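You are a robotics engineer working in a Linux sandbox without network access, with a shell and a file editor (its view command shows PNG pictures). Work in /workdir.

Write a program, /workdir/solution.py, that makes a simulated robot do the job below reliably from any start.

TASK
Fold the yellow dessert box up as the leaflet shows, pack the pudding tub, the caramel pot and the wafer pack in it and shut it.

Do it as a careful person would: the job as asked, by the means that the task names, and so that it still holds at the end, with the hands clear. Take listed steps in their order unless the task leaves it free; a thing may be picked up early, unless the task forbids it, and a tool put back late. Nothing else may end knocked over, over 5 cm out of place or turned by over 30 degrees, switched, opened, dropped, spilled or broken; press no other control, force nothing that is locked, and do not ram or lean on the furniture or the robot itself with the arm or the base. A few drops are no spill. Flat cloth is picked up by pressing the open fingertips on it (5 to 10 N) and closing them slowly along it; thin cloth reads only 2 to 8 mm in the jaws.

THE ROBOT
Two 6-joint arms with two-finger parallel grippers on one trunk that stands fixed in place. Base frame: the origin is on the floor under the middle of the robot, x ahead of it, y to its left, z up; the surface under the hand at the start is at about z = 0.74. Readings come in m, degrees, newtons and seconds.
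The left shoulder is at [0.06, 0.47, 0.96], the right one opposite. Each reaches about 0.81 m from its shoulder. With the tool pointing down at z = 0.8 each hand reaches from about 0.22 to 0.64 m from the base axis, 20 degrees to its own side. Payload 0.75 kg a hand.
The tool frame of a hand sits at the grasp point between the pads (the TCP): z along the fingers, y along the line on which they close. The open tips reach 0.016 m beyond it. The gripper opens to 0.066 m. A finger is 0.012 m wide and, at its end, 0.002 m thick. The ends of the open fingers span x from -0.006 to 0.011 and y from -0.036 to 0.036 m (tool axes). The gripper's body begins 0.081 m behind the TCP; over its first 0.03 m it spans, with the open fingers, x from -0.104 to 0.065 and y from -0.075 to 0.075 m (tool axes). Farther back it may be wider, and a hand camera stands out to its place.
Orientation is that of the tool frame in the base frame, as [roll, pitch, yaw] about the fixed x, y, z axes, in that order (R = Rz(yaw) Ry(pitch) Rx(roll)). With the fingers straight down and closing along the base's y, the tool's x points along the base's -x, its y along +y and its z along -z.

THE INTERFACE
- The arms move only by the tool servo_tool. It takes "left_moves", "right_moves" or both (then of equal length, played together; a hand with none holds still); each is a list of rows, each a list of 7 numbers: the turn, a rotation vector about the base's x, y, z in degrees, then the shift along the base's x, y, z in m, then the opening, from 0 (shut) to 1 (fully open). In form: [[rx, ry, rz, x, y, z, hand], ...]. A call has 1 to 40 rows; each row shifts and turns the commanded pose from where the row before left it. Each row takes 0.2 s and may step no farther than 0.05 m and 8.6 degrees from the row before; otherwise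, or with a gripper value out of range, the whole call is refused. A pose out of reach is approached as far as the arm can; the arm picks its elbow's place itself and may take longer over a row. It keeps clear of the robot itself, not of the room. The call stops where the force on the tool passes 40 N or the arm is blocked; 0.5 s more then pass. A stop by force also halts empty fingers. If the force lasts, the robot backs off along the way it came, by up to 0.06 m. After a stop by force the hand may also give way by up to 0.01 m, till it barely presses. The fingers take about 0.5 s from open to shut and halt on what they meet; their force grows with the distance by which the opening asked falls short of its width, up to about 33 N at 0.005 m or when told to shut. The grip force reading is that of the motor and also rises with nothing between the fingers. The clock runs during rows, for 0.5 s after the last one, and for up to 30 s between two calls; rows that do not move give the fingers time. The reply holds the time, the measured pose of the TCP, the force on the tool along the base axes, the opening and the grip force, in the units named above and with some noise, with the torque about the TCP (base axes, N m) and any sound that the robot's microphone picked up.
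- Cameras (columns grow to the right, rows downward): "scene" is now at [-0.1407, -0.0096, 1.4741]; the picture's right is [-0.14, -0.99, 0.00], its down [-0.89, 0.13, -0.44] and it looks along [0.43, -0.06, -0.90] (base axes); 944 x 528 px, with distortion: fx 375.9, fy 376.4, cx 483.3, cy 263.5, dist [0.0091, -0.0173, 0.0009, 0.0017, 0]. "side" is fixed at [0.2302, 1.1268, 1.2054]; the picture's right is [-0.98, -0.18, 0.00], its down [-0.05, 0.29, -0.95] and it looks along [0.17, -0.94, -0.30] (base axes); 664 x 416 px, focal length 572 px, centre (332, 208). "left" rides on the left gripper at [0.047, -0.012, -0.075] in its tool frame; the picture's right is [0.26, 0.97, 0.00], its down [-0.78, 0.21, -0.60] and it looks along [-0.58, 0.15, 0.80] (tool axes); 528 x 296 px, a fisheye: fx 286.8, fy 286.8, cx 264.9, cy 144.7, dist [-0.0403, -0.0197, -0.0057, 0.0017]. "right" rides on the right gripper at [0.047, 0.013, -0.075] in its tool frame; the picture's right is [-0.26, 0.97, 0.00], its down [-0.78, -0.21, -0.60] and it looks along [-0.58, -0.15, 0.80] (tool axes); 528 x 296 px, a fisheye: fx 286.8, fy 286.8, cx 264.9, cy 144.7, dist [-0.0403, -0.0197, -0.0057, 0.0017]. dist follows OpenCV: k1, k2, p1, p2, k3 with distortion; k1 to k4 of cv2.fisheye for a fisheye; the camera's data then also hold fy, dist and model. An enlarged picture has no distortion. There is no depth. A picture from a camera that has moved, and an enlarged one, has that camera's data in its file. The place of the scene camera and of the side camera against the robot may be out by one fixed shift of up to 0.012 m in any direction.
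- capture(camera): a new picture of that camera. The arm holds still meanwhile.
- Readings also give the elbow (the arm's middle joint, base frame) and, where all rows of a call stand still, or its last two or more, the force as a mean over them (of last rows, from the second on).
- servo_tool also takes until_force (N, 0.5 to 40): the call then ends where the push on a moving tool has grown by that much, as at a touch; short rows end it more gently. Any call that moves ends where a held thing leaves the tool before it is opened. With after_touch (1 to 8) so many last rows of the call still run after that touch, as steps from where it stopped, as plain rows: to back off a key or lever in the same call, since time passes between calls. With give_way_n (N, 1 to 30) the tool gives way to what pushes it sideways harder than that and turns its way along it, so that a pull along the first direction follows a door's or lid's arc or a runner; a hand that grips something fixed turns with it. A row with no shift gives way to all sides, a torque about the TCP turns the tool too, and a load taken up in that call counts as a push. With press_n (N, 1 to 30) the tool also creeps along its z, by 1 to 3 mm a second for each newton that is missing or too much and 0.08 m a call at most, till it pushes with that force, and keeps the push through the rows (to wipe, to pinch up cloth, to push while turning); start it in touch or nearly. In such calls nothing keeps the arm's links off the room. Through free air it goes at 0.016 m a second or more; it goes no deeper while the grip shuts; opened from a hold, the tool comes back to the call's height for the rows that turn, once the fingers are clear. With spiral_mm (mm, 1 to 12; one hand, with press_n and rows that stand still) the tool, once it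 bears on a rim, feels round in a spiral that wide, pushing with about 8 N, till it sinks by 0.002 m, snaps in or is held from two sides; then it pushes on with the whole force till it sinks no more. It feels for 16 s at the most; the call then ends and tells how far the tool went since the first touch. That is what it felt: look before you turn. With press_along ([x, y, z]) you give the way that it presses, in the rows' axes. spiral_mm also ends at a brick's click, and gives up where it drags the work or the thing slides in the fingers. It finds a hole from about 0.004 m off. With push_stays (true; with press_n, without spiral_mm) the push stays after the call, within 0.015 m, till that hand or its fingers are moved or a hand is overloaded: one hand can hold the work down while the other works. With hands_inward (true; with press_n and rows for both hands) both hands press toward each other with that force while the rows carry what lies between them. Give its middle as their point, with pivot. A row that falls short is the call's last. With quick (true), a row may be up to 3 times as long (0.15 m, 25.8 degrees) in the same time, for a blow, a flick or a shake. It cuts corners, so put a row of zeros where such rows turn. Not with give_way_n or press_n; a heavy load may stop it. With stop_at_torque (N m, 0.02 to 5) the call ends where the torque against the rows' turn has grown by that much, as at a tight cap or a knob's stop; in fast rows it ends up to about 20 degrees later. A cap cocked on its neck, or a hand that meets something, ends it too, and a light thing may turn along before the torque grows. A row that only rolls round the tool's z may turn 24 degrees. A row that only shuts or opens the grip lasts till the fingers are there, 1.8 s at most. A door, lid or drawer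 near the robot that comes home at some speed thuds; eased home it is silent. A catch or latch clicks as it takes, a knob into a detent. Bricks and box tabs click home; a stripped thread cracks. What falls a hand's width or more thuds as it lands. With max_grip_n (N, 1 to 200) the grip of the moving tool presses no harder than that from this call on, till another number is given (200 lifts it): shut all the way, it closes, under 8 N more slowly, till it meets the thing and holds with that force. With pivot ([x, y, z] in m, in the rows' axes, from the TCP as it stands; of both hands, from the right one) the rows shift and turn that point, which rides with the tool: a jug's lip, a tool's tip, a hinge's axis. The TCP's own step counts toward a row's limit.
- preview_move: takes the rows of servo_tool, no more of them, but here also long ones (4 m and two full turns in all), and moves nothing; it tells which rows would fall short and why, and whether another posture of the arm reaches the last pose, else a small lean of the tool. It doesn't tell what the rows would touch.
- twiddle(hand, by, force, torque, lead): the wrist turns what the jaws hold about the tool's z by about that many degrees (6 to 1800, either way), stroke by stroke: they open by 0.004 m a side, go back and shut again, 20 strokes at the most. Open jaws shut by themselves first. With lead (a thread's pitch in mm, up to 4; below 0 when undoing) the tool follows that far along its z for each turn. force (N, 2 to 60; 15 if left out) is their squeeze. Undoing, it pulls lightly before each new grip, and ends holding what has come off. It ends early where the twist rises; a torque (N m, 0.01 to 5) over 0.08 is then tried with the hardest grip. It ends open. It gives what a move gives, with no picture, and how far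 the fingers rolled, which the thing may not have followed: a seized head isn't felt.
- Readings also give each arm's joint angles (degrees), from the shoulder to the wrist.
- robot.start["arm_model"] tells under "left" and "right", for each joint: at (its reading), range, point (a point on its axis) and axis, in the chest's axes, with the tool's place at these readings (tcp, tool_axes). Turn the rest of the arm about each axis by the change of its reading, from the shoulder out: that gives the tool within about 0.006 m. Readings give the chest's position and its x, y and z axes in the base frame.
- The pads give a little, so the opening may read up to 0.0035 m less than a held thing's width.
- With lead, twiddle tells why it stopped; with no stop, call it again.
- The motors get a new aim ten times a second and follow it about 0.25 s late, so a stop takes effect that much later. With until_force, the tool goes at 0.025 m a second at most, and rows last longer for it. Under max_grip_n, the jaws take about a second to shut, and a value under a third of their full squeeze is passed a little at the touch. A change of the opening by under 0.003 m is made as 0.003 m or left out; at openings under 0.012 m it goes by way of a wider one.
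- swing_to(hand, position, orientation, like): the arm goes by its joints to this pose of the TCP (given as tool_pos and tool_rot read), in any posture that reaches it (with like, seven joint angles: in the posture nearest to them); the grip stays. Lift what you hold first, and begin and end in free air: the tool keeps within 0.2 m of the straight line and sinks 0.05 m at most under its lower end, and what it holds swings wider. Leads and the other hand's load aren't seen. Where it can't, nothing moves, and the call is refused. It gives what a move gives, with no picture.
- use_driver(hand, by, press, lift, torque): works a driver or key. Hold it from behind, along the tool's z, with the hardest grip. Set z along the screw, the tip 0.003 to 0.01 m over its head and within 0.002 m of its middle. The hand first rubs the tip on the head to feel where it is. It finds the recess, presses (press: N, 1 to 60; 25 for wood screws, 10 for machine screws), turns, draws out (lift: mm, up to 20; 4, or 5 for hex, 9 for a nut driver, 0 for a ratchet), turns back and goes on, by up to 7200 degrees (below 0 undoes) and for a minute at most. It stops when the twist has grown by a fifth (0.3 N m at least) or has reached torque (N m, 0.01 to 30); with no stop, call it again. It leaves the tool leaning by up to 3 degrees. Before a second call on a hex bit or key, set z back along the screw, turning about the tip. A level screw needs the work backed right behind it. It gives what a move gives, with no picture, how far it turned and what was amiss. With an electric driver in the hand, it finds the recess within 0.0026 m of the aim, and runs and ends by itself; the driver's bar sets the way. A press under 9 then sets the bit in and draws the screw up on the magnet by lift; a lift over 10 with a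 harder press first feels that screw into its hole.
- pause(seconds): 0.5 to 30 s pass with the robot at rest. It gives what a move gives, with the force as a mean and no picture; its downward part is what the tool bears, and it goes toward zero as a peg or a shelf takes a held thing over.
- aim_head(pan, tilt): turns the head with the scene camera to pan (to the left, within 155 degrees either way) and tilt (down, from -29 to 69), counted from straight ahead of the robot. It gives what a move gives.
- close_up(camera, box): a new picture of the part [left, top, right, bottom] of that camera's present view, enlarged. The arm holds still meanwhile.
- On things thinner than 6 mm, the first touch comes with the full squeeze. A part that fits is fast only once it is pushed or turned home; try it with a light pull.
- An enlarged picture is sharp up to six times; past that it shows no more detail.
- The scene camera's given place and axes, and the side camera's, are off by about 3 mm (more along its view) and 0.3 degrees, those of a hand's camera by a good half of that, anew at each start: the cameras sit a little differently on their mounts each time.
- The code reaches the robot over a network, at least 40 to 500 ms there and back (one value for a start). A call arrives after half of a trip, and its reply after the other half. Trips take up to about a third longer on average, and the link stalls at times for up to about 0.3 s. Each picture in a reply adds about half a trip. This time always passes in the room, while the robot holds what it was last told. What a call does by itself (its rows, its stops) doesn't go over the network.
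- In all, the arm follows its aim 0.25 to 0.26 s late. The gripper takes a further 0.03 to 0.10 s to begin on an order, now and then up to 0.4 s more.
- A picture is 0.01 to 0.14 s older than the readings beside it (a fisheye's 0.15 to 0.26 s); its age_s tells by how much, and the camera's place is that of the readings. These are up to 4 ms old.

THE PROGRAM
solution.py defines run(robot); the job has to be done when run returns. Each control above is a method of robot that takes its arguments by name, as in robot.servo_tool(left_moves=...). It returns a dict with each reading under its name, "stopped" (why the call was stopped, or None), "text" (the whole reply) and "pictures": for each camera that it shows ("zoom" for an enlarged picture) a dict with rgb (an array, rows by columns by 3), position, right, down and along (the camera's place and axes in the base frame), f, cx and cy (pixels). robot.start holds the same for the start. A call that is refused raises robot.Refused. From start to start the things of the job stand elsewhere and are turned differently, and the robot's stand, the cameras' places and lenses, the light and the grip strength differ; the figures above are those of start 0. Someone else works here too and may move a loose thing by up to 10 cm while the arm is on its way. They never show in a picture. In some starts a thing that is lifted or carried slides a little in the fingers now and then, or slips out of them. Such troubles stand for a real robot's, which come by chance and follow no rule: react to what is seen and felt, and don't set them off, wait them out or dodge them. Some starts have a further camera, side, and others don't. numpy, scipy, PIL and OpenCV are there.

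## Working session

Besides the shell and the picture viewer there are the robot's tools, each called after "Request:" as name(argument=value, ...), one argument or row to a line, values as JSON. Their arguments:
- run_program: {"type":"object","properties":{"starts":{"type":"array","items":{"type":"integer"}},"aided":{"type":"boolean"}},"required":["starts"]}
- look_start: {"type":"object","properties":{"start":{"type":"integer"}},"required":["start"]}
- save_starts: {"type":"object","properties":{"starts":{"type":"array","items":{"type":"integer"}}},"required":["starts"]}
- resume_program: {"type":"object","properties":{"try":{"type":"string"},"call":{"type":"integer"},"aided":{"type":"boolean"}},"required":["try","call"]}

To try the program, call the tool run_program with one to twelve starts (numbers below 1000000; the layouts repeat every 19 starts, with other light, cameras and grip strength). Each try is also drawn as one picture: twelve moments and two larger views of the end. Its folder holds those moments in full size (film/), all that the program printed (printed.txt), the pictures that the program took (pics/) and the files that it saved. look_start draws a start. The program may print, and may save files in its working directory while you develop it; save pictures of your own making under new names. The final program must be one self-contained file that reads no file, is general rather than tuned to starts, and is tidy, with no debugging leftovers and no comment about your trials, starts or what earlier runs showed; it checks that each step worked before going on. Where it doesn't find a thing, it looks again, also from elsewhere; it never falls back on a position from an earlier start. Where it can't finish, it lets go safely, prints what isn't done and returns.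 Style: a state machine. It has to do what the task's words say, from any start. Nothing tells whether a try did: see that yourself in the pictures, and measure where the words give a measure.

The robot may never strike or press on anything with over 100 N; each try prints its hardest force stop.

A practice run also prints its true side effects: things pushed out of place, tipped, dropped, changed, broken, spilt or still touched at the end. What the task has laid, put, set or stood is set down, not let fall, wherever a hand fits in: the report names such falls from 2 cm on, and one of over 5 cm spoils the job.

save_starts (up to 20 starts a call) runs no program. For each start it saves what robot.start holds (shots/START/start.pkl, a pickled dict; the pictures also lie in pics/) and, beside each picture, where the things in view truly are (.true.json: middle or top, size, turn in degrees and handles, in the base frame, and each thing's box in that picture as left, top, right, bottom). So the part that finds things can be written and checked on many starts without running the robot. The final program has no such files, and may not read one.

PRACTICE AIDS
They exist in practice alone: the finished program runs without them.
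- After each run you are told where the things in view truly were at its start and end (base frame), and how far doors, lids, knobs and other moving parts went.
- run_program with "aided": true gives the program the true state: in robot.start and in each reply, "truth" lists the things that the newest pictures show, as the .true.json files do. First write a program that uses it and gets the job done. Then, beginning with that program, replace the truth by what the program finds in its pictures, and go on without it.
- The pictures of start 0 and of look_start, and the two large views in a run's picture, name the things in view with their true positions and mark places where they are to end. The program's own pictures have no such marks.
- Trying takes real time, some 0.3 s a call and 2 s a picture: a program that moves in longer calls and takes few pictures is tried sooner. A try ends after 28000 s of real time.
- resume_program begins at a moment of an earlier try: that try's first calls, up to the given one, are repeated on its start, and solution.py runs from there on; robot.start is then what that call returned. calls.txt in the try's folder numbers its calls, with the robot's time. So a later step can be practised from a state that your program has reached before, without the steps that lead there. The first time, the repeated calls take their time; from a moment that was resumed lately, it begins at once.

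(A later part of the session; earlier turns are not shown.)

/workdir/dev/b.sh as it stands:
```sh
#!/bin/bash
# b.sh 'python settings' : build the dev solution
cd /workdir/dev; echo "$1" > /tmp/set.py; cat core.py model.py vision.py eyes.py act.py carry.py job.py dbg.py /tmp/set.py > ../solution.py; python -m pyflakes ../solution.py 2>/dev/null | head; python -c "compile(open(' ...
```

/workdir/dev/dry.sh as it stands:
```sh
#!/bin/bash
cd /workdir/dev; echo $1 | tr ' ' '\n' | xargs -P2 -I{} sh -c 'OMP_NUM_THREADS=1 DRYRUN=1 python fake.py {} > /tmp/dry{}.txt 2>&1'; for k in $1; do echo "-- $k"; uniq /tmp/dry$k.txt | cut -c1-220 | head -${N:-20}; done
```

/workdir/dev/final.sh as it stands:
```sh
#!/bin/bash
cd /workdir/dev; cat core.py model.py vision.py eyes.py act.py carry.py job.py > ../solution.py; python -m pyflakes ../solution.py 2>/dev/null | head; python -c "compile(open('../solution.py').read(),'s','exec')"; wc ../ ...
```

```bash
cd /workdir/dev; ./b.sh "pass"; N=22 PH=45 ./dry.sh "3 13" 2>&1 | tail -50; ./final.sh; python unused.py; md5sum ../solution.py
```

```text
-- 3
HIT prime_side l:deck=3@-120,29,12
HIT fold_sides r:deck=6@-118,-37,14
HIT fold_wings l:FORCE=3@0,-3,16
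HIT fold_wings l:FORCE=3@0,-3,16 r:Fl=0@-72,-153,107
HIT fold_wings l:FORCE=3@0,-3,16
HIT fold_wings l:FORCE=3@0,-3,16 r:Fl=0@79,-156,103
HIT shut_lid r:Fl=0@2,-87,75 r:L=0@2,-84,67 l:Fl=1@0,57,72
The box is folded, packed and shut.
done 412 {'seat the tabs': 2, 'fold wing -1': 2, 'fold wing 1': 2}
-- 13
HIT prime_side l:deck=4@-120,29,12
HIT fold_sides r:deck=5@-120,-38,21
HIT fold_wings l:FORCE=4@0,-3,16
HIT fold_wings l:FORCE=4@0,-3,16 r:Fl=0@-72,-153,107
HIT fold_wings l:FORCE=4@0,-3,16
HIT fold_wings l:FORCE=4@0,-3,16 r:Fl=0@79,-156,103
HIT shut_lid r:Fl=0@2,-87,75 r:L=0@2,-84,67 l:Fl=1@0,57,72
The box is folded, packed and shut.
done 455 {'clear space': 3, 'seat the tabs': 2, 'fold wing -1': 2, 'fold wing 1': 2}
 1973 12627 99120 ../solution.py
undefined set()
de054116cc636a35b7292503a3685e55  ../solution.py
```

```bash
cd /workdir/dev; cp ../solution.py final_v6.txt; mkdir -p v6; cp core.py model.py vision.py eyes.py act.py carry.py job.py v6/; grep -n -i -E "start [0-9]|trial|debug|run [0-9]|TODO|pickle|open\(" ../solution.py | head
```

```text
(no output)
```

Request:
run_program(
  starts=[200,201,202,203,204,205,206,207,208,209,210,211],
)

```text
start 200: the program ran to its end; ended at 1311 s after 498 calls; force stops 0; side effects: none; picture: runs/107_start200/film.png
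truly, at the start (base frame, m): yellow dessert box middle [0.432, -0.169, 0.757], turned -179.0 degrees; pudding tub middle [0.414, 0.085, 0.772], turned 39.0 degrees; yellow dessert box inside top [0.432, -0.171, 0.759], turned -179.0 degrees; caramel pot middle [0.585, 0.138, 0.772], turned -140.0 degrees; wafer pack middle [0.466, 0.186, 0.772], turned 133.0 degrees; yellow dessert box right side middle [0.316, -0.17, 0.757], turned to 0.0 degrees (shut 90.0, open 0.0); yellow dessert box inner wall middle [0.43, -0.024, 0.757], turned to 0.0 degrees (shut 90.0, open 0.0); yellow dessert box right back ear middle [0.317, -0.261, 0.757], turned to 0.0 degrees (shut 90.0, open 0.0); yellow dessert box right front ear middle [0.315, -0.078, 0.757], turned to -0.0 degrees (shut 90.0, open 0.0); yellow dessert box wall top middle [0.431, -0.051, 0.757], turned to -0.0 degrees (shut 90.0, open 0.0); white prep board middle [0.432, -0.171, 0.748], turned -89.0 degrees; yellow dessert box back wall middle [0.433, -0.26, 0.757], turned to -0.0 degrees (shut 90.0, open 0.0); yellow dessert box front wall middle [0.431, -0.078, 0.757], turned to -0.0 degrees (shut 90.0, open 0.0); yellow dessert box right lid wing middle [0.329, -0.349, 0.757], turned to 0.0 degrees (shut 90.0, open 0.0); yellow dessert box lid middle [0.434, -0.345, 0.757], turned to 0.0 degrees (shut 90.0, open 0.0); yellow dessert box left side middle [0.547, -0.168, 0.757], turned to 0.0 degrees (shut 90.0, open 0.0)
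truly, at the end (base frame, m): yellow dessert box middle [0.395, 0.004, 0.757], turned -177.0 degrees; pudding tub middle [0.347, -0.002, 0.775], turned 41.0 degrees; yellow dessert box inside top [0.395, 0.003, 0.759], turned -177.0 degrees; caramel pot middle [0.396, -0.019, 0.775], turned -137.0 degrees; wafer pack middle [0.443, -0.004, 0.775], turned 93.0 degrees; white prep board middle [0.432, -0.17, 0.748], turned -89.0 degrees; yellow dessert box wall top middle [0.392, 0.068, 0.806], turned to 86.7 degrees (shut 90.0, open 0.0); yellow dessert box front wall middle [0.391, 0.071, 0.782], turned to 89.4 degrees (shut 90.0, open 0.0); yellow dessert box right front ear middle [0.329, 0.065, 0.782], turned to 89.6 degrees (shut 90.0, open 0.0); yellow dessert box right back ear middle [0.333, -0.062, 0.782], turned to 90.5 degrees (shut 90.0, open 0.0); yellow dessert box inner wall middle [0.392, 0.064, 0.782], turned to 92.4 degrees (shut 90.0, open 0.0); yellow dessert box back wall middle [0.398, -0.063, 0.782], turned to 87.6 degrees (shut 90.0, open 0.0); yellow dessert box lid flap middle [0.392, 0.06, 0.782], turned to 85.7 degrees (shut 90.0, open 0.0); yellow dessert box left front ear middle [0.454, 0.071, 0.782], turned to 89.6 degrees (shut 90.0, open 0.0)
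truly, parts that move: yellow dessert box right side turns from 90 (shut) to 0 (open) degrees: 0 at the start, -0.1 to 147.6 on the way, 89.8 at the end; yellow dessert box inner wall turns from 90 (shut) to 0 (open) degrees: 0 at the start, 0 to 109.3 on the way, 92.4 at the end; yellow dessert box right back ear turns from 90 (shut) to 0 (open) degrees: 0 at the start, -29.7 to 171.1 on the way, 90.5 at the end; yellow dessert box right front ear turns from 90 (shut) to 0 (open) degrees: -0 at the start, -29.8 to 141.9 on the way, 89.6 at the end; yellow dessert box wall top turns from 90 (shut) to 0 (open) degrees: -0 at the start, -0 to 96.7 on the way, 86.7 at the end; yellow dessert box back wall turns from 90 (shut) to 0 (open) degrees: -0 at the start, -3.4 to 90.7 on the way, 87.6 at the end; yellow dessert box front wall turns from 90 (shut) to 0 (open) degrees: -0 at the start, -0 to 91.2 on the way, 89.4 at the end; yellow dessert box right lid wing turns from 90 (shut) to 0 (open) degrees: 0 at the start, 0 to 172 on the way, 93.5 at the end
clear_space: the wafer pack is no longer where it was
The box is folded, packed and shut.

start 201: the program ran to its end; ended at 1054 s after 468 calls; force stops 0; side effects: none; picture: runs/107_start201/film.png
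truly, at the start (base frame, m): yellow dessert box middle [0.4, -0.128, 0.757], turned 180.0 degrees; pudding tub middle [0.362, 0.103, 0.772], turned 132.0 degrees; yellow dessert box inside top [0.4, -0.13, 0.759], turned 180.0 degrees; caramel pot middle [0.455, 0.245, 0.772], turned 68.0 degrees; wafer pack middle [0.348, 0.205, 0.772], turned 177.0 degrees; yellow dessert box right front ear middle [0.284, -0.036, 0.757], turned to -0.0 degrees (shut 90.0, open 0.0); yellow dessert box right side middle [0.284, -0.128, 0.757], turned to 0.0 degrees (shut 90.0, open 0.0); yellow dessert box front wall middle [0.4, -0.038, 0.757], turned to -0.0 degrees (shut 90.0, open 0.0); yellow dessert box wall top middle [0.4, -0.01, 0.757], turned to -0.0 degrees (shut 90.0, open 0.0); yellow dessert box right back ear middle [0.285, -0.219, 0.757], turned to 0.0 degrees (shut 90.0, open 0.0); yellow dessert box inner wall middle [0.4, 0.017, 0.757], turned to 0.0 degrees (shut 90.0, open 0.0); white prep board middle [0.4, -0.13, 0.748], turned -90.0 degrees; yellow dessert box back wall middle [0.4, -0.219, 0.757], turned to -0.0 degrees (shut 90.0, open 0.0); yellow dessert box right lid wing middle [0.295, -0.307, 0.757], turned to 0.0 degrees (shut 90.0, open 0.0); yellow dessert box left front ear middle [0.516, -0.036, 0.757], turned to -0.0 degrees (shut 90.0, open 0.0); yellow dessert box left side middle [0.516, -0.128, 0.757], turned to 0.0 degrees (shut 90.0, open 0.0)
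truly, at the end (base frame, m): yellow dessert box middle [0.4, 0.007, 0.757], turned -179.0 degrees; pudding tub middle [0.349, -0.001, 0.775], turned 135.0 degrees; yellow dessert box inside top [0.4, 0.005, 0.759], turned -179.0 degrees; caramel pot middle [0.399, -0.023, 0.775], turned 70.0 degrees; wafer pack middle [0.443, -0.007, 0.775], turned -86.0 degrees; white prep board middle [0.4, -0.13, 0.748], turned -90.0 degrees; yellow dessert box wall top middle [0.398, 0.07, 0.806], turned to 81.9 degrees (shut 90.0, open 0.0); yellow dessert box right front ear middle [0.336, 0.069, 0.782], turned to 89.6 degrees (shut 90.0, open 0.0); yellow dessert box front wall middle [0.398, 0.074, 0.782], turned to 89.5 degrees (shut 90.0, open 0.0); yellow dessert box inner wall middle [0.398, 0.067, 0.783], turned to 97.1 degrees (shut 90.0, open 0.0); yellow dessert box right back ear middle [0.337, -0.058, 0.782], turned to 89.5 degrees (shut 90.0, open 0.0); yellow dessert box lid flap middle [0.398, 0.062, 0.782], turned to 85.6 degrees (shut 90.0, open 0.0); yellow dessert box back wall middle [0.401, -0.061, 0.782], turned to 87.5 degrees (shut 90.0, open 0.0); yellow dessert box left front ear middle [0.46, 0.072, 0.782], turned to 89.6 degrees (shut 90.0, open 0.0)
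truly, parts that move: yellow dessert box right front ear turns from 90 (shut) to 0 (open) degrees: -0 at the start, -28.3 to 142.1 on the way, 89.6 at the end; yellow dessert box right side turns from 90 (shut) to 0 (open) degrees: 0 at the start, 0 to 147.2 on the way, 89.7 at the end; yellow dessert box front wall turns from 90 (shut) to 0 (open) degrees: -0 at the start, -0 to 91.2 on the way, 89.5 at the end; yellow dessert box wall top turns from 90 (shut) to 0 (open) degrees: -0 at the start, -0 to 95.2 on the way, 81.9 at the end; yellow dessert box right back ear turns from 90 (shut) to 0 (open) degrees: 0 at the start, -28.2 to 171.3 on the way, 89.5 at the end; yellow dessert box inner wall turns from 90 (shut) to 0 (open) degrees: 0 at the start, 0 to 109.4 on the way, 97.1 at the end; yellow dessert box back wall turns from 90 (shut) to 0 (open) degrees: -0 at the start, -3.4 to 90.7 on the way, 87.5 at the end; yellow dessert box right lid wing turns from 90 (shut) to 0 (open) degrees: 0 at the start, 0 to 172 on the way, 92.3 at the end
The box is folded, packed and shut.

start 202: the program ran to its end; ended at 1139 s after 486 calls; force stops 0; side effects: none; picture: runs/107_start202/film.png
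truly, at the start (base frame, m): yellow dessert box middle [0.441, -0.172, 0.757], turned -179.0 degrees; pudding tub middle [0.348, 0.203, 0.772], turned -140.0 degrees; yellow dessert box inside top [0.441, -0.174, 0.759], turned -179.0 degrees; caramel pot middle [0.367, 0.082, 0.772], turned -20.0 degrees; wafer pack middle [0.286, 0.111, 0.772], turned 85.0 degrees; yellow dessert box inner wall middle [0.439, -0.027, 0.757], turned to 0.0 degrees (shut 90.0, open 0.0); yellow dessert box right front ear middle [0.324, -0.081, 0.757], turned to -0.0 degrees (shut 90.0, open 0.0); yellow dessert box wall top middle [0.439, -0.054, 0.757], turned to -0.0 degrees (shut 90.0, open 0.0); yellow dessert box right side middle [0.325, -0.174, 0.757], turned to 0.0 degrees (shut 90.0, open 0.0); yellow dessert box right back ear middle [0.327, -0.264, 0.757], turned to 0.0 degrees (shut 90.0, open 0.0); yellow dessert box front wall middle [0.44, -0.081, 0.757], turned to -0.0 degrees (shut 90.0, open 0.0); yellow dessert box back wall middle [0.443, -0.263, 0.757], turned to -0.0 degrees (shut 90.0, open 0.0); white prep board middle [0.441, -0.174, 0.748], turned -89.0 degrees; yellow dessert box right lid wing middle [0.339, -0.353, 0.757], turned to 0.0 degrees (shut 90.0, open 0.0); yellow dessert box lid middle [0.444, -0.348, 0.757], turned to 0.0 degrees (shut 90.0, open 0.0); yellow dessert box left front ear middle [0.555, -0.078, 0.757], turned to -0.0 degrees (shut 90.0, open 0.0)
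truly, at the end (base frame, m): yellow dessert box middle [0.386, 0.005, 0.757], turned -178.0 degrees; pudding tub middle [0.336, 0.001, 0.775], turned -136.0 degrees; yellow dessert box inside top [0.387, 0.003, 0.759], turned -178.0 degrees; caramel pot middle [0.386, -0.017, 0.775], turned -18.0 degrees; wafer pack middle [0.433, -0.004, 0.775], turned 94.0 degrees; white prep board middle [0.441, -0.173, 0.748], turned -89.0 degrees; yellow dessert box wall top middle [0.385, 0.068, 0.806], turned to 83.2 degrees (shut 90.0, open 0.0); yellow dessert box front wall middle [0.385, 0.072, 0.782], turned to 89.4 degrees (shut 90.0, open 0.0); yellow dessert box right front ear middle [0.322, 0.067, 0.782], turned to 89.6 degrees (shut 90.0, open 0.0); yellow dessert box right back ear middle [0.324, -0.06, 0.782], turned to 90.3 degrees (shut 90.0, open 0.0); yellow dessert box inner wall middle [0.385, 0.065, 0.783], turned to 95.9 degrees (shut 90.0, open 0.0); yellow dessert box back wall middle [0.388, -0.063, 0.782], turned to 87.6 degrees (shut 90.0, open 0.0); yellow dessert box lid flap middle [0.385, 0.06, 0.781], turned to 85.1 degrees (shut 90.0, open 0.0); yellow dessert box left front ear middle [0.447, 0.07, 0.782], turned to 89.6 degrees (shut 90.0, open 0.0); yellow dessert box left back ear middle [0.453, -0.056, 0.782], turned to 90.2 degrees (shut 90.0, open 0.0)
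truly, parts that move: yellow dessert box inner wall turns from 90 (shut) to 0 (open) degrees: 0 at the start, 0 to 109 on the way, 95.9 at the end; yellow dessert box right front ear turns from 90 (shut) to 0 (open) degrees: -0 at the start, -28.7 to 142 on the way, 89.6 at the end; yellow dessert box wall top turns from 90 (shut) to 0 (open) degrees: -0 at the start, -0 to 96.9 on the way, 83.2 at the end; yellow dessert box right side turns from 90 (shut) to 0 (open) degrees: 0 at the start, 0 to 147.3 on the way, 89.7 at the end; yellow dessert box right back ear turns from 90 (shut) to 0 (open) degrees: 0 at the start, -28.6 to 171.7 on the way, 90.3 at the end; yellow dessert box front wall turns from 90 (shut) to 0 (open) degrees: -0 at the start, -0 to 91.2 on the way, 89.4 at the end; yellow dessert box back wall turns from 90 (shut) to 0 (open) degrees: -0 at the start, -3.4 to 90.7 on the way, 87.6 at the end; yellow dessert box right lid wing turns from 90 (shut) to 0 (open) degrees: 0 at the start, -0.3 to 172 on the way, 91.6 at the end
The box is folded, packed and shut.

start 203: the program ran to its end; ended at 1186 s after 504 calls; force stops 0; side effects: none; picture: runs/107_start203/film.png
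truly, at the start (base frame, m): yellow dessert box middle [0.45, -0.278, 0.757], turned 180.0 degrees; pudding tub middle [0.402, 0.113, 0.772], turned -178.0 degrees; yellow dessert box inside top [0.45, -0.28, 0.759], turned 180.0 degrees; caramel pot middle [0.507, 0.073, 0.772], turned -94.0 degrees; wafer pack middle [0.548, 0.0, 0.772], turned -50.0 degrees; white prep board middle [0.45, -0.28, 0.748], turned -90.0 degrees; yellow dessert box right side middle [0.334, -0.278, 0.757], turned to 0.0 degrees (shut 90.0, open 0.0); yellow dessert box front wall middle [0.45, -0.188, 0.757], turned to -0.0 degrees (shut 90.0, open 0.0); yellow dessert box back wall middle [0.45, -0.369, 0.757], turned to -0.0 degrees (shut 90.0, open 0.0); yellow dessert box wall top middle [0.45, -0.16, 0.757], turned to -0.0 degrees (shut 90.0, open 0.0); yellow dessert box right back ear middle [0.335, -0.369, 0.757], turned to 0.0 degrees (shut 90.0, open 0.0); yellow dessert box right front ear middle [0.334, -0.186, 0.757], turned to -0.0 degrees (shut 90.0, open 0.0); yellow dessert box inner wall middle [0.45, -0.133, 0.757], turned to 0.0 degrees (shut 90.0, open 0.0); yellow dessert box left side middle [0.566, -0.278, 0.757], turned to 0.0 degrees (shut 90.0, open 0.0); yellow dessert box left back ear middle [0.565, -0.369, 0.757], turned to 0.0 degrees (shut 90.0, open 0.0); yellow dessert box left front ear middle [0.566, -0.186, 0.757], turned to -0.0 degrees (shut 90.0, open 0.0)
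truly, at the end (base frame, m): yellow dessert box middle [0.386, -0.007, 0.757], turned -180.0 degrees; pudding tub middle [0.337, -0.009, 0.775], turned -177.0 degrees; yellow dessert box inside top [0.386, -0.008, 0.759], turned -180.0 degrees; caramel pot middle [0.389, -0.032, 0.775], turned -95.0 degrees; wafer pack middle [0.303, 0.27, 0.756], turned -109.0 degrees; yellow dessert box lid flap middle [0.387, -0.18, 0.901], turned to 56.4 degrees (shut 90.0, open 0.0); white prep board middle [0.45, -0.28, 0.748], turned -90.0 degrees; yellow dessert box right lid wing middle [0.301, -0.138, 0.847], turned to 94.9 degrees (shut 90.0, open 0.0); yellow dessert box lid middle [0.387, -0.15, 0.834], turned to 19.5 degrees (shut 90.0, open 0.0); yellow dessert box left lid wing middle [0.472, -0.137, 0.847], turned to 94.5 degrees (shut 90.0, open 0.0); yellow dessert box back wall middle [0.386, -0.093, 0.771], turned to 33.9 degrees (shut 90.0, open 0.0); yellow dessert box right back ear middle [0.321, -0.069, 0.782], turned to 93.0 degrees (shut 90.0, open 0.0); yellow dessert box wall top middle [0.385, 0.057, 0.806], turned to 80.6 degrees (shut 90.0, open 0.0); yellow dessert box right front ear middle [0.323, 0.057, 0.782], turned to 89.6 degrees (shut 90.0, open 0.0); yellow dessert box front wall middle [0.385, 0.06, 0.782], turned to 89.5 degrees (shut 90.0, open 0.0); yellow dessert box inner wall middle [0.385, 0.053, 0.783], turned to 98.4 degrees (shut 90.0, open 0.0)
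truly, parts that move: yellow dessert box right side turns from 90 (shut) to 0 (open) degrees: 0 at the start, -0.1 to 147.4 on the way, 88.8 at the end; yellow dessert box front wall turns from 90 (shut) to 0 (open) degrees: -0 at the start, -0 to 90.7 on the way, 89.5 at the end; yellow dessert box back wall turns from 90 (shut) to 0 (open) degrees: -0 at the start, -0.8 to 85.9 on the way, 33.9 at the end; yellow dessert box wall top turns from 90 (shut) to 0 (open) degrees: -0 at the start, -0 to 96.7 on the way, 80.6 at the end; yellow dessert box right back ear turns from 90 (shut) to 0 (open) degrees: 0 at the start, -28.8 to 172 on the way, 93 at the end; yellow dessert box right front ear turns from 90 (shut) to 0 (open) degrees: -0 at the start, -28.9 to 140 on the way, 89.6 at the end; yellow dessert box inner wall turns from 90 (shut) to 0 (open) degrees: 0 at the start, 0 to 108.3 on the way, 98.4 at the end; yellow dessert box left side turns from 90 (shut) to 0 (open) degrees: 0 at the start, 0 to 145 on the way, 88.8 at the end
Not done: pack and all that follows (6 tries to pack the wafer pack were not enough).

start 204: the program ran to its end; ended at 1167 s after 499 calls; force stops 0; side effects: none; picture: runs/107_start204/film.png
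truly, at the start (base frame, m): yellow dessert box middle [0.387, -0.207, 0.757], turned -178.0 degrees; pudding tub middle [0.462, 0.164, 0.772], turned -69.0 degrees; yellow dessert box inside top [0.387, -0.209, 0.759], turned -178.0 degrees; caramel pot middle [0.346, 0.167, 0.772], turned 179.0 degrees; wafer pack middle [0.324, 0.101, 0.772], turned -173.0 degrees; yellow dessert box right front ear middle [0.269, -0.118, 0.757], turned to -0.0 degrees (shut 90.0, open 0.0); yellow dessert box right side middle [0.272, -0.21, 0.757], turned to 0.0 degrees (shut 90.0, open 0.0); yellow dessert box front wall middle [0.385, -0.116, 0.757], turned to -0.0 degrees (shut 90.0, open 0.0); yellow dessert box wall top middle [0.384, -0.089, 0.757], turned to -0.0 degrees (shut 90.0, open 0.0); yellow dessert box inner wall middle [0.383, -0.062, 0.757], turned to 0.0 degrees (shut 90.0, open 0.0); white prep board middle [0.387, -0.209, 0.748], turned -88.0 degrees; yellow dessert box right back ear middle [0.275, -0.301, 0.757], turned to 0.0 degrees (shut 90.0, open 0.0); yellow dessert box back wall middle [0.39, -0.298, 0.757], turned to -0.0 degrees (shut 90.0, open 0.0); yellow dessert box left front ear middle [0.5, -0.111, 0.757], turned to -0.0 degrees (shut 90.0, open 0.0); yellow dessert box left side middle [0.503, -0.203, 0.757], turned to 0.0 degrees (shut 90.0, open 0.0); yellow dessert box left back ear middle [0.505, -0.294, 0.757], turned to 0.0 degrees (shut 90.0, open 0.0)
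truly, at the end (base frame, m): yellow dessert box middle [0.39, 0.001, 0.757], turned -179.0 degrees; pudding tub middle [0.341, -0.003, 0.775], turned -63.0 degrees; yellow dessert box inside top [0.39, 0.0, 0.759], turned -179.0 degrees; caramel pot middle [0.387, -0.022, 0.775], turned 180.0 degrees; wafer pack middle [0.438, -0.002, 0.775], turned -89.0 degrees; white prep board middle [0.387, -0.208, 0.748], turned -88.0 degrees; yellow dessert box wall top middle [0.389, 0.065, 0.806], turned to 79.5 degrees (shut 90.0, open 0.0); yellow dessert box right front ear middle [0.326, 0.064, 0.782], turned to 89.6 degrees (shut 90.0, open 0.0); yellow dessert box right back ear middle [0.327, -0.063, 0.782], turned to 90.3 degrees (shut 90.0, open 0.0); yellow dessert box front wall middle [0.389, 0.068, 0.782], turned to 89.5 degrees (shut 90.0, open 0.0); yellow dessert box back wall middle [0.391, -0.066, 0.782], turned to 87.5 degrees (shut 90.0, open 0.0); yellow dessert box inner wall middle [0.389, 0.061, 0.783], turned to 99.5 degrees (shut 90.0, open 0.0); yellow dessert box lid flap middle [0.389, 0.057, 0.783], turned to 85.8 degrees (shut 90.0, open 0.0); yellow dessert box left front ear middle [0.451, 0.066, 0.782], turned to 89.6 degrees (shut 90.0, open 0.0); yellow dessert box left back ear middle [0.456, -0.06, 0.782], turned to 90.3 degrees (shut 90.0, open 0.0)
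truly, parts that move: yellow dessert box right front ear turns from 90 (shut) to 0 (open) degrees: -0 at the start, -29.9 to 140.8 on the way, 89.6 at the end; yellow dessert box right side turns from 90 (shut) to 0 (open) degrees: 0 at the start, 0 to 147.7 on the way, 89.7 at the end; yellow dessert box front wall turns from 90 (shut) to 0 (open) degrees: -0 at the start, -0.4 to 91 on the way, 89.5 at the end; yellow dessert box wall top turns from 90 (shut) to 0 (open) degrees: -0 at the start, -0 to 96.4 on the way, 79.5 at the end; yellow dessert box inner wall turns from 90 (shut) to 0 (open) degrees: 0 at the start, 0 to 110.2 on the way, 99.5 at the end; yellow dessert box right back ear turns from 90 (shut) to 0 (open) degrees: 0 at the start, -29.9 to 169 on the way, 90.3 at the end; yellow dessert box back wall turns from 90 (shut) to 0 (open) degrees: -0 at the start, -2.8 to 90.7 on the way, 87.5 at the end; yellow dessert box left front ear turns from 90 (shut) to 0 (open) degrees: -0 at the start, -19.4 to 137.6 on the way, 89.6 at the end
The box is folded, packed and shut.

start 205: the program ran to its end; ended at 1105 s after 459 calls; force stops 0; side effects: none; picture: runs/107_start205/film.png
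truly, at the start (base frame, m): yellow dessert box middle [0.443, 0.005, 0.757], turned -180.0 degrees; pudding tub middle [0.447, 0.232, 0.772], turned 92.0 degrees; yellow dessert box inside top [0.443, 0.004, 0.759], turned -180.0 degrees; caramel pot middle [0.326, 0.236, 0.772], turned 46.0 degrees; wafer pack middle [0.515, 0.339, 0.772], turned 1.0 degrees; yellow dessert box right back ear middle [0.328, -0.086, 0.757], turned to 0.0 degrees (shut 90.0, open 0.0); yellow dessert box right side middle [0.327, 0.004, 0.757], turned to 0.0 degrees (shut 90.0, open 0.0); yellow dessert box back wall middle [0.443, -0.085, 0.757], turned to -0.0 degrees (shut 90.0, open 0.0); yellow dessert box right lid wing middle [0.339, -0.175, 0.757], turned to 0.0 degrees (shut 90.0, open 0.0); white prep board middle [0.443, 0.004, 0.748], turned -90.0 degrees; yellow dessert box right front ear middle [0.326, 0.097, 0.757], turned to -0.0 degrees (shut 90.0, open 0.0); yellow dessert box lid middle [0.444, -0.171, 0.757], turned to 0.0 degrees (shut 90.0, open 0.0); yellow dessert box front wall middle [0.442, 0.096, 0.757], turned to -0.0 degrees (shut 90.0, open 0.0); yellow dessert box wall top middle [0.442, 0.123, 0.757], turned to -0.0 degrees (shut 90.0, open 0.0); yellow dessert box left back ear middle [0.559, -0.084, 0.757], turned to 0.0 degrees (shut 90.0, open 0.0); yellow dessert box left side middle [0.558, 0.006, 0.757], turned to 0.0 degrees (shut 90.0, open 0.0)
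truly, at the end (base frame, m): yellow dessert box middle [0.395, 0.001, 0.757], turned -178.0 degrees; pudding tub middle [0.343, -0.008, 0.775], turned 95.0 degrees; yellow dessert box inside top [0.395, -0.001, 0.759], turned -178.0 degrees; caramel pot middle [0.395, -0.03, 0.775], turned 47.0 degrees; wafer pack middle [0.44, -0.012, 0.775], turned 93.0 degrees; yellow dessert box wall top middle [0.393, 0.064, 0.806], turned to 83.7 degrees (shut 90.0, open 0.0); yellow dessert box right back ear middle [0.332, -0.064, 0.782], turned to 90.0 degrees (shut 90.0, open 0.0); yellow dessert box right front ear middle [0.331, 0.062, 0.782], turned to 89.6 degrees (shut 90.0, open 0.0); yellow dessert box front wall middle [0.393, 0.067, 0.782], turned to 89.4 degrees (shut 90.0, open 0.0); yellow dessert box back wall middle [0.397, -0.067, 0.782], turned to 87.6 degrees (shut 90.0, open 0.0); yellow dessert box inner wall middle [0.393, 0.06, 0.783], turned to 95.4 degrees (shut 90.0, open 0.0); yellow dessert box lid flap middle [0.394, 0.056, 0.779], turned to 84.3 degrees (shut 90.0, open 0.0); yellow dessert box left front ear middle [0.456, 0.066, 0.782], turned to 89.6 degrees (shut 90.0, open 0.0); yellow dessert box left back ear middle [0.462, -0.061, 0.782], turned to 90.0 degrees (shut 90.0, open 0.0)
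truly, parts that move: yellow dessert box right back ear turns from 90 (shut) to 0 (open) degrees: 0 at the start, -27.9 to 170.4 on the way, 90 at the end; yellow dessert box right side turns from 90 (shut) to 0 (open) degrees: 0 at the start, -0.3 to 147 on the way, 89.8 at the end; yellow dessert box back wall turns from 90 (shut) to 0 (open) degrees: -0 at the start, -3.4 to 90.7 on the way, 87.6 at the end; yellow dessert box right lid wing turns from 90 (shut) to 0 (open) degrees: 0 at the start, -0.1 to 172 on the way, 92.5 at the end; yellow dessert box right front ear turns from 90 (shut) to 0 (open) degrees: -0 at the start, -27.9 to 142.3 on the way, 89.6 at the end; yellow dessert box lid turns from 90 (shut) to 0 (open) degrees: 0 at the start, -0.5 to 95.4 on the way, 95.4 at the end; yellow dessert box front wall turns from 90 (shut) to 0 (open) degrees: -0 at the start, -0 to 90.9 on the way, 89.4 at the end; yellow dessert box wall top turns from 90 (shut) to 0 (open) degrees: -0 at the start, -0 to 96.4 on the way, 83.7 at the end
The box is folded, packed and shut.

start 206: the program ran to its end; ended at 487 s after 218 calls; force stops 0; side effects: none; picture: runs/107_start206/film.png
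truly, at the start (base frame, m): yellow dessert box middle [0.441, -0.11, 0.757], turned 180.0 degrees; pudding tub middle [0.354, 0.209, 0.772], turned 73.0 degrees; yellow dessert box inside top [0.441, -0.112, 0.759], turned 180.0 degrees; caramel pot middle [0.569, 0.117, 0.772], turned -13.0 degrees; wafer pack middle [0.552, 0.214, 0.772], turned 165.0 degrees; yellow dessert box right side middle [0.325, -0.109, 0.757], turned to 0.0 degrees (shut 90.0, open 0.0); yellow dessert box right back ear middle [0.325, -0.2, 0.757], turned to 0.0 degrees (shut 90.0, open 0.0); yellow dessert box right front ear middle [0.326, -0.017, 0.757], turned to -0.0 degrees (shut 90.0, open 0.0); white prep board middle [0.441, -0.112, 0.748], turned -90.0 degrees; yellow dessert box back wall middle [0.441, -0.201, 0.757], turned to -0.0 degrees (shut 90.0, open 0.0); yellow dessert box front wall middle [0.441, -0.019, 0.757], turned to -0.0 degrees (shut 90.0, open 0.0); yellow dessert box wall top middle [0.441, 0.008, 0.757], turned to -0.0 degrees (shut 90.0, open 0.0); yellow dessert box right lid wing middle [0.335, -0.289, 0.757], turned to 0.0 degrees (shut 90.0, open 0.0); yellow dessert box inner wall middle [0.442, 0.035, 0.757], turned to 0.0 degrees (shut 90.0, open 0.0); yellow dessert box lid middle [0.44, -0.286, 0.757], turned to 0.0 degrees (shut 90.0, open 0.0); yellow dessert box left side middle [0.557, -0.11, 0.757], turned to 0.0 degrees (shut 90.0, open 0.0)
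truly, at the end (base frame, m): yellow dessert box middle [0.407, -0.075, 0.757], turned -180.0 degrees; pudding tub middle [0.357, 0.232, 0.772], turned 73.0 degrees; yellow dessert box inside top [0.407, -0.077, 0.759], turned -180.0 degrees; caramel pot middle [0.555, 0.225, 0.772], turned -13.0 degrees; wafer pack middle [0.558, 0.342, 0.756], turned 166.0 degrees; yellow dessert box lid flap middle [0.408, -0.333, 0.757], turned to 0.0 degrees (shut 90.0, open 0.0); yellow dessert box right lid wing middle [0.303, -0.255, 0.758], turned to 0.0 degrees (shut 90.0, open 0.0); yellow dessert box lid middle [0.408, -0.252, 0.757], turned to -0.0 degrees (shut 90.0, open 0.0); yellow dessert box left lid wing middle [0.513, -0.254, 0.758], turned to 0.0 degrees (shut 90.0, open 0.0); yellow dessert box right back ear middle [0.292, -0.166, 0.758], turned to 0.1 degrees (shut 90.0, open 0.0); yellow dessert box back wall middle [0.408, -0.166, 0.757], turned to -0.0 degrees (shut 90.0, open 0.0); yellow dessert box left back ear middle [0.523, -0.165, 0.758], turned to 0.0 degrees (shut 90.0, open 0.0); white prep board middle [0.441, -0.112, 0.748], turned -90.0 degrees; yellow dessert box right side middle [0.292, -0.076, 0.758], turned to 0.0 degrees (shut 90.0, open 0.0); yellow dessert box inner wall middle [0.407, 0.07, 0.758], turned to 0.0 degrees (shut 90.0, open 0.0)
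truly, parts that move: yellow dessert box right side turns from 90 (shut) to 0 (open) degrees: 0 at the start, 0 to 0 on the way, 0 at the end; yellow dessert box right back ear turns from 90 (shut) to 0 (open) degrees: 0 at the start, 0 to 0.1 on the way, 0.1 at the end; yellow dessert box right front ear turns from 90 (shut) to 0 (open) degrees: -0 at the start, -0 to -0 on the way, 0 at the end; yellow dessert box back wall turns from 90 (shut) to 0 (open) degrees: -0 at the start, -0 to -0 on the way, -0 at the end; yellow dessert box front wall turns from 90 (shut) to 0 (open) degrees: -0 at the start, -0 to -0 on the way, 0 at the end; yellow dessert box wall top turns from 90 (shut) to 0 (open) degrees: -0 at the start, -0 to -0 on the way, 0 at the end; yellow dessert box right lid wing turns from 90 (shut) to 0 (open) degrees: 0 at the start, 0 to 0 on the way, 0 at the end; yellow dessert box inner wall turns from 90 (shut) to 0 (open) degrees: 0 at the start, 0 to 0 on the way, 0 at the end
calibrate_again: the pictures of the blank do not agree
calibrate_again: the pictures of the blank do not agree
calibrate_again: the pictures of the blank do not agree
Not done: calibrate again and all that follows (3 tries to calibrate were not enough).

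start 207: the program ran to its end; ended at 1181 s after 481 calls; force stops 0; side effects: none; picture: runs/107_start207/film.png
truly, at the start (base frame, m): yellow dessert box middle [0.442, -0.246, 0.757], turned 179.0 degrees; pudding tub middle [0.315, -0.075, 0.772], turned 85.0 degrees; yellow dessert box inside top [0.442, -0.248, 0.759], turned 179.0 degrees; caramel pot middle [0.389, 0.128, 0.772], turned 145.0 degrees; wafer pack middle [0.468, 0.138, 0.772], turned -125.0 degrees; yellow dessert box right side middle [0.327, -0.245, 0.757], turned to 0.0 degrees (shut 90.0, open 0.0); yellow dessert box right front ear middle [0.328, -0.152, 0.757], turned to -0.0 degrees (shut 90.0, open 0.0); yellow dessert box right back ear middle [0.326, -0.335, 0.757], turned to 0.0 degrees (shut 90.0, open 0.0); white prep board middle [0.442, -0.248, 0.748], turned -91.0 degrees; yellow dessert box front wall middle [0.443, -0.155, 0.757], turned to -0.0 degrees (shut 90.0, open 0.0); yellow dessert box back wall middle [0.441, -0.337, 0.757], turned to -0.0 degrees (shut 90.0, open 0.0); yellow dessert box wall top middle [0.444, -0.128, 0.757], turned to -0.0 degrees (shut 90.0, open 0.0); yellow dessert box inner wall middle [0.444, -0.101, 0.757], turned to 0.0 degrees (shut 90.0, open 0.0); yellow dessert box right lid wing middle [0.335, -0.424, 0.757], turned to 0.0 degrees (shut 90.0, open 0.0); yellow dessert box lid middle [0.44, -0.422, 0.757], turned to 0.0 degrees (shut 90.0, open 0.0); yellow dessert box left side middle [0.558, -0.247, 0.757], turned to 0.0 degrees (shut 90.0, open 0.0)
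truly, at the end (base frame, m): yellow dessert box middle [0.392, 0.008, 0.757], turned -178.0 degrees; pudding tub middle [0.346, 0.004, 0.775], turned 87.0 degrees; yellow dessert box inside top [0.392, 0.006, 0.759], turned -178.0 degrees; caramel pot middle [0.39, -0.017, 0.775], turned 148.0 degrees; wafer pack middle [0.439, -0.002, 0.775], turned -85.0 degrees; white prep board middle [0.442, -0.247, 0.748], turned -91.0 degrees; yellow dessert box wall top middle [0.389, 0.071, 0.806], turned to 84.1 degrees (shut 90.0, open 0.0); yellow dessert box right front ear middle [0.327, 0.068, 0.782], turned to 89.6 degrees (shut 90.0, open 0.0); yellow dessert box front wall middle [0.389, 0.075, 0.782], turned to 89.4 degrees (shut 90.0, open 0.0); yellow dessert box right back ear middle [0.33, -0.058, 0.782], turned to 90.0 degrees (shut 90.0, open 0.0); yellow dessert box inner wall middle [0.389, 0.067, 0.783], turned to 95.0 degrees (shut 90.0, open 0.0); yellow dessert box back wall middle [0.395, -0.06, 0.782], turned to 87.6 degrees (shut 90.0, open 0.0); yellow dessert box lid flap middle [0.389, 0.063, 0.782], turned to 85.3 degrees (shut 90.0, open 0.0); yellow dessert box left front ear middle [0.451, 0.074, 0.782], turned to 89.6 degrees (shut 90.0, open 0.0)
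truly, parts that move: yellow dessert box right side turns from 90 (shut) to 0 (open) degrees: 0 at the start, 0 to 147.3 on the way, 89.8 at the end; yellow dessert box right front ear turns from 90 (shut) to 0 (open) degrees: -0 at the start, -28.4 to 139.6 on the way, 89.6 at the end; yellow dessert box right back ear turns from 90 (shut) to 0 (open) degrees: 0 at the start, -28.4 to 171.1 on the way, 90 at the end; yellow dessert box front wall turns from 90 (shut) to 0 (open) degrees: -0 at the start, -0 to 91 on the way, 89.4 at the end; yellow dessert box back wall turns from 90 (shut) to 0 (open) degrees: -0 at the start, -3.4 to 90.7 on the way, 87.6 at the end; yellow dessert box wall top turns from 90 (shut) to 0 (open) degrees: -0 at the start, -0 to 96.7 on the way, 84.1 at the end; yellow dessert box inner wall turns from 90 (shut) to 0 (open) degrees: 0 at the start, 0 to 109.5 on the way, 95 at the end; yellow dessert box right lid wing turns from 90 (shut) to 0 (open) degrees: 0 at the start, 0 to 172 on the way, 93.5 at the end
clear_space: the caramel pot is no longer where it was
The box is folded, packed and shut.

start 208: the program ran to its end; ended at 1155 s after 491 calls; force stops 0; side effects: none; picture: runs/107_start208/film.png
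truly, at the start (base frame, m): yellow dessert box middle [0.493, -0.149, 0.757], turned 179.0 degrees; pudding tub middle [0.417, 0.075, 0.772], turned 164.0 degrees; yellow dessert box inside top [0.493, -0.151, 0.759], turned 179.0 degrees; caramel pot middle [0.411, 0.222, 0.772], turned 12.0 degrees; wafer pack middle [0.488, 0.105, 0.772], turned 97.0 degrees; yellow dessert box right side middle [0.378, -0.147, 0.757], turned to 0.0 degrees (shut 90.0, open 0.0); yellow dessert box right back ear middle [0.376, -0.237, 0.757], turned to 0.0 degrees (shut 90.0, open 0.0); yellow dessert box right front ear middle [0.379, -0.055, 0.757], turned to -0.0 degrees (shut 90.0, open 0.0); white prep board middle [0.493, -0.151, 0.748], turned -91.0 degrees; yellow dessert box right lid wing middle [0.386, -0.326, 0.757], turned to 0.0 degrees (shut 90.0, open 0.0); yellow dessert box back wall middle [0.492, -0.24, 0.757], turned to -0.0 degrees (shut 90.0, open 0.0); yellow dessert box front wall middle [0.495, -0.058, 0.757], turned to -0.0 degrees (shut 90.0, open 0.0); yellow dessert box wall top middle [0.495, -0.031, 0.757], turned to -0.0 degrees (shut 90.0, open 0.0); yellow dessert box inner wall middle [0.495, -0.004, 0.757], turned to 0.0 degrees (shut 90.0, open 0.0); yellow dessert box lid middle [0.491, -0.325, 0.757], turned to 0.0 degrees (shut 90.0, open 0.0); yellow dessert box left side middle [0.609, -0.151, 0.757], turned to 0.0 degrees (shut 90.0, open 0.0)
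truly, at the end (base frame, m): yellow dessert box middle [0.41, 0.022, 0.757], turned -180.0 degrees; pudding tub middle [0.359, 0.019, 0.775], turned 165.0 degrees; yellow dessert box inside top [0.41, 0.02, 0.759], turned -180.0 degrees; caramel pot middle [0.407, -0.002, 0.775], turned 11.0 degrees; wafer pack middle [0.457, 0.01, 0.775], turned 92.0 degrees; yellow dessert box wall top middle [0.41, 0.086, 0.806], turned to 81.5 degrees (shut 90.0, open 0.0); yellow dessert box right front ear middle [0.348, 0.085, 0.782], turned to 89.6 degrees (shut 90.0, open 0.0); white prep board middle [0.493, -0.15, 0.748], turned -91.0 degrees; yellow dessert box front wall middle [0.41, 0.089, 0.782], turned to 89.5 degrees (shut 90.0, open 0.0); yellow dessert box inner wall middle [0.41, 0.082, 0.783], turned to 97.6 degrees (shut 90.0, open 0.0); yellow dessert box lid flap middle [0.41, 0.077, 0.781], turned to 85.0 degrees (shut 90.0, open 0.0); yellow dessert box left front ear middle [0.472, 0.086, 0.782], turned to 89.6 degrees (shut 90.0, open 0.0); yellow dessert box right back ear middle [0.346, -0.041, 0.782], turned to 90.1 degrees (shut 90.0, open 0.0)
truly, parts that move: yellow dessert box right side turns from 90 (shut) to 0 (open) degrees: 0 at the start, -0.3 to 147.9 on the way, 89.8 at the end; yellow dessert box right back ear turns from 90 (shut) to 0 (open) degrees: 0 at the start, -30.7 to 171.6 on the way, 90.1 at the end; yellow dessert box right front ear turns from 90 (shut) to 0 (open) degrees: -0 at the start, -30.7 to 139.9 on the way, 89.6 at the end; yellow dessert box right lid wing turns from 90 (shut) to 0 (open) degrees: 0 at the start, -0.1 to 172 on the way, 93.2 at the end; yellow dessert box back wall turns from 90 (shut) to 0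 (open) degrees: -0 at the start, -3.4 to 90.7 on the way, 90.7 at the end; yellow dessert box front wall turns from 90 (shut) to 0 (open) degrees: -0 at the start, -0 to 91.1 on the way, 89.5 at the end; yellow dessert box wall top turns from 90 (shut) to 0 (open) degrees: -0 at the start, -0 to 96.9 on the way, 81.5 at the end; yellow dessert box inner wall turns from 90 (shut) to 0 (open) degrees: 0 at the start, 0 to 109.6 on the way, 97.6 at the end
The box is folded, packed and shut.

start 209: the program ran to its end; ended at 1176 s after 433 calls; force stops 0; side effects: none; picture: runs/107_start209/film.png
truly, at the start (base frame, m): yellow dessert box middle [0.397, -0.026, 0.757], turned 180.0 degrees; pudding tub middle [0.434, 0.217, 0.772], turned -55.0 degrees; yellow dessert box inside top [0.397, -0.028, 0.759], turned 180.0 degrees; caramel pot middle [0.306, 0.31, 0.772], turned 4.0 degrees; wafer pack middle [0.524, 0.146, 0.772], turned -74.0 degrees; yellow dessert box right side middle [0.281, -0.025, 0.757], turned to 0.0 degrees (shut 90.0, open 0.0); white prep board middle [0.397, -0.028, 0.748], turned -90.0 degrees; yellow dessert box back wall middle [0.396, -0.117, 0.757], turned to -0.0 degrees (shut 90.0, open 0.0); yellow dessert box right back ear middle [0.28, -0.115, 0.757], turned to 0.0 degrees (shut 90.0, open 0.0); yellow dessert box front wall middle [0.397, 0.065, 0.757], turned to -0.0 degrees (shut 90.0, open 0.0); yellow dessert box right front ear middle [0.282, 0.067, 0.757], turned to -0.0 degrees (shut 90.0, open 0.0); yellow dessert box wall top middle [0.398, 0.092, 0.757], turned to -0.0 degrees (shut 90.0, open 0.0); yellow dessert box left side middle [0.512, -0.027, 0.757], turned to 0.0 degrees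 (shut 90.0, open 0.0); yellow dessert box inner wall middle [0.398, 0.119, 0.757], turned to 0.0 degrees (shut 90.0, open 0.0); yellow dessert box lid middle [0.395, -0.202, 0.757], turned to 0.0 degrees (shut 90.0, open 0.0); yellow dessert box right lid wing middle [0.29, -0.204, 0.757], turned to 0.0 degrees (shut 90.0, open 0.0)
truly, at the end (base frame, m): yellow dessert box middle [0.391, 0.004, 0.757], turned -179.0 degrees; pudding tub middle [0.342, -0.002, 0.775], turned -56.0 degrees; yellow dessert box inside top [0.391, 0.002, 0.759], turned -179.0 degrees; caramel pot middle [0.391, -0.023, 0.775], turned 4.0 degrees; wafer pack middle [0.439, -0.003, 0.775], turned -88.0 degrees; yellow dessert box wall top middle [0.39, 0.068, 0.806], turned to 88.4 degrees (shut 90.0, open 0.0); yellow dessert box right front ear middle [0.328, 0.067, 0.782], turned to 89.6 degrees (shut 90.0, open 0.0); yellow dessert box front wall middle [0.39, 0.071, 0.782], turned to 89.4 degrees (shut 90.0, open 0.0); yellow dessert box right back ear middle [0.328, -0.06, 0.782], turned to 90.8 degrees (shut 90.0, open 0.0); yellow dessert box inner wall middle [0.39, 0.064, 0.782], turned to 90.7 degrees (shut 90.0, open 0.0); yellow dessert box back wall middle [0.392, -0.063, 0.782], turned to 87.7 degrees (shut 90.0, open 0.0); yellow dessert box lid flap middle [0.391, 0.059, 0.78], turned to 84.8 degrees (shut 90.0, open 0.0); yellow dessert box left front ear middle [0.453, 0.068, 0.782], turned to 89.6 degrees (shut 90.0, open 0.0)
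truly, parts that move: yellow dessert box right side turns from 90 (shut) to 0 (open) degrees: 0 at the start, 0 to 147.6 on the way, 89.8 at the end; yellow dessert box back wall turns from 90 (shut) to 0 (open) degrees: -0 at the start, -3.4 to 90.7 on the way, 87.7 at the end; yellow dessert box right back ear turns from 90 (shut) to 0 (open) degrees: 0 at the start, -29.6 to 172 on the way, 90.8 at the end; yellow dessert box front wall turns from 90 (shut) to 0 (open) degrees: -0 at the start, -0 to 91 on the way, 89.4 at the end; yellow dessert box right front ear turns from 90 (shut) to 0 (open) degrees: -0 at the start, -29.6 to 141.3 on the way, 89.6 at the end; yellow dessert box wall top turns from 90 (shut) to 0 (open) degrees: -0 at the start, -0 to 96.6 on the way, 88.4 at the end; yellow dessert box left side turns from 90 (shut) to 0 (open) degrees: 0 at the start, 0 to 144.2 on the way, 89.8 at the end; yellow dessert box inner wall turns from 90 (shut) to 0 (open) degrees: 0 at the start, 0 to 110.4 on the way, 90.7 at the end
The box is folded, packed and shut.

start 210: the program ran to its end; ended at 1113 s after 464 calls; force stops 0; side effects: none; picture: runs/107_start210/film.png
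truly, at the start (base frame, m): yellow dessert box middle [0.442, -0.135, 0.757], turned 179.0 degrees; pudding tub middle [0.34, 0.157, 0.772], turned -145.0 degrees; yellow dessert box inside top [0.442, -0.137, 0.759], turned 179.0 degrees; caramel pot middle [0.569, 0.185, 0.772], turned -88.0 degrees; wafer pack middle [0.444, 0.1, 0.772], turned -139.0 degrees; yellow dessert box right side middle [0.326, -0.134, 0.757], turned to 0.0 degrees (shut 90.0, open 0.0); yellow dessert box right front ear middle [0.327, -0.042, 0.757], turned to -0.0 degrees (shut 90.0, open 0.0); yellow dessert box right back ear middle [0.325, -0.224, 0.757], turned to 0.0 degrees (shut 90.0, open 0.0); white prep board middle [0.442, -0.137, 0.748], turned -91.0 degrees; yellow dessert box front wall middle [0.443, -0.045, 0.757], turned to -0.0 degrees (shut 90.0, open 0.0); yellow dessert box back wall middle [0.441, -0.226, 0.757], turned to -0.0 degrees (shut 90.0, open 0.0); yellow dessert box wall top middle [0.443, -0.017, 0.757], turned to -0.0 degrees (shut 90.0, open 0.0); yellow dessert box inner wall middle [0.444, 0.01, 0.757], turned to 0.0 degrees (shut 90.0, open 0.0); yellow dessert box right lid wing middle [0.335, -0.313, 0.757], turned to 0.0 degrees (shut 90.0, open 0.0); yellow dessert box lid middle [0.44, -0.312, 0.757], turned to 0.0 degrees (shut 90.0, open 0.0); yellow dessert box left side middle [0.558, -0.137, 0.757], turned to 0.0 degrees (shut 90.0, open 0.0)
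truly, at the end (base frame, m): yellow dessert box middle [0.386, -0.002, 0.757], turned -180.0 degrees; pudding tub middle [0.337, -0.008, 0.775], turned -144.0 degrees; yellow dessert box inside top [0.386, -0.004, 0.759], turned -180.0 degrees; caramel pot middle [0.384, -0.029, 0.775], turned -89.0 degrees; wafer pack middle [0.433, -0.018, 0.775], turned -89.0 degrees; white prep board middle [0.442, -0.137, 0.748], turned -91.0 degrees; yellow dessert box wall top middle [0.386, 0.061, 0.806], turned to 83.7 degrees (shut 90.0, open 0.0); yellow dessert box right back ear middle [0.321, -0.065, 0.782], turned to 90.4 degrees (shut 90.0, open 0.0); yellow dessert box right front ear middle [0.323, 0.061, 0.782], turned to 89.6 degrees (shut 90.0, open 0.0); yellow dessert box back wall middle [0.386, -0.07, 0.782], turned to 87.6 degrees (shut 90.0, open 0.0); yellow dessert box front wall middle [0.386, 0.065, 0.782], turned to 89.4 degrees (shut 90.0, open 0.0); yellow dessert box inner wall middle [0.386, 0.058, 0.783], turned to 95.4 degrees (shut 90.0, open 0.0); yellow dessert box lid flap middle [0.386, 0.053, 0.781], turned to 85.2 degrees (shut 90.0, open 0.0); yellow dessert box left front ear middle [0.448, 0.061, 0.782], turned to 89.6 degrees (shut 90.0, open 0.0); yellow dessert box left back ear middle [0.451, -0.065, 0.782], turned to 90.4 degrees (shut 90.0, open 0.0)
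truly, parts that move: yellow dessert box right side turns from 90 (shut) to 0 (open) degrees: 0 at the start, -0.1 to 147.2 on the way, 89.7 at the end; yellow dessert box right front ear turns from 90 (shut) to 0 (open) degrees: -0 at the start, -28.3 to 139.9 on the way, 89.6 at the end; yellow dessert box right back ear turns from 90 (shut) to 0 (open) degrees: 0 at the start, -28.2 to 171.6 on the way, 90.4 at the end; yellow dessert box front wall turns from 90 (shut) to 0 (open) degrees: -0 at the start, -0 to 91.1 on the way, 89.4 at the end; yellow dessert box back wall turns from 90 (shut) to 0 (open) degrees: -0 at the start, -3.4 to 90.7 on the way, 87.6 at the end; yellow dessert box wall top turns from 90 (shut) to 0 (open) degrees: -0 at the start, -0 to 96.5 on the way, 83.7 at the end; yellow dessert box inner wall turns from 90 (shut) to 0 (open) degrees: 0 at the start, 0 to 108.3 on the way, 95.4 at the end; yellow dessert box right lid wing turns from 90 (shut) to 0 (open) degrees: 0 at the start, -0.2 to 172 on the way, 93.3 at the end
clear_space: the caramel pot is no longer where it was
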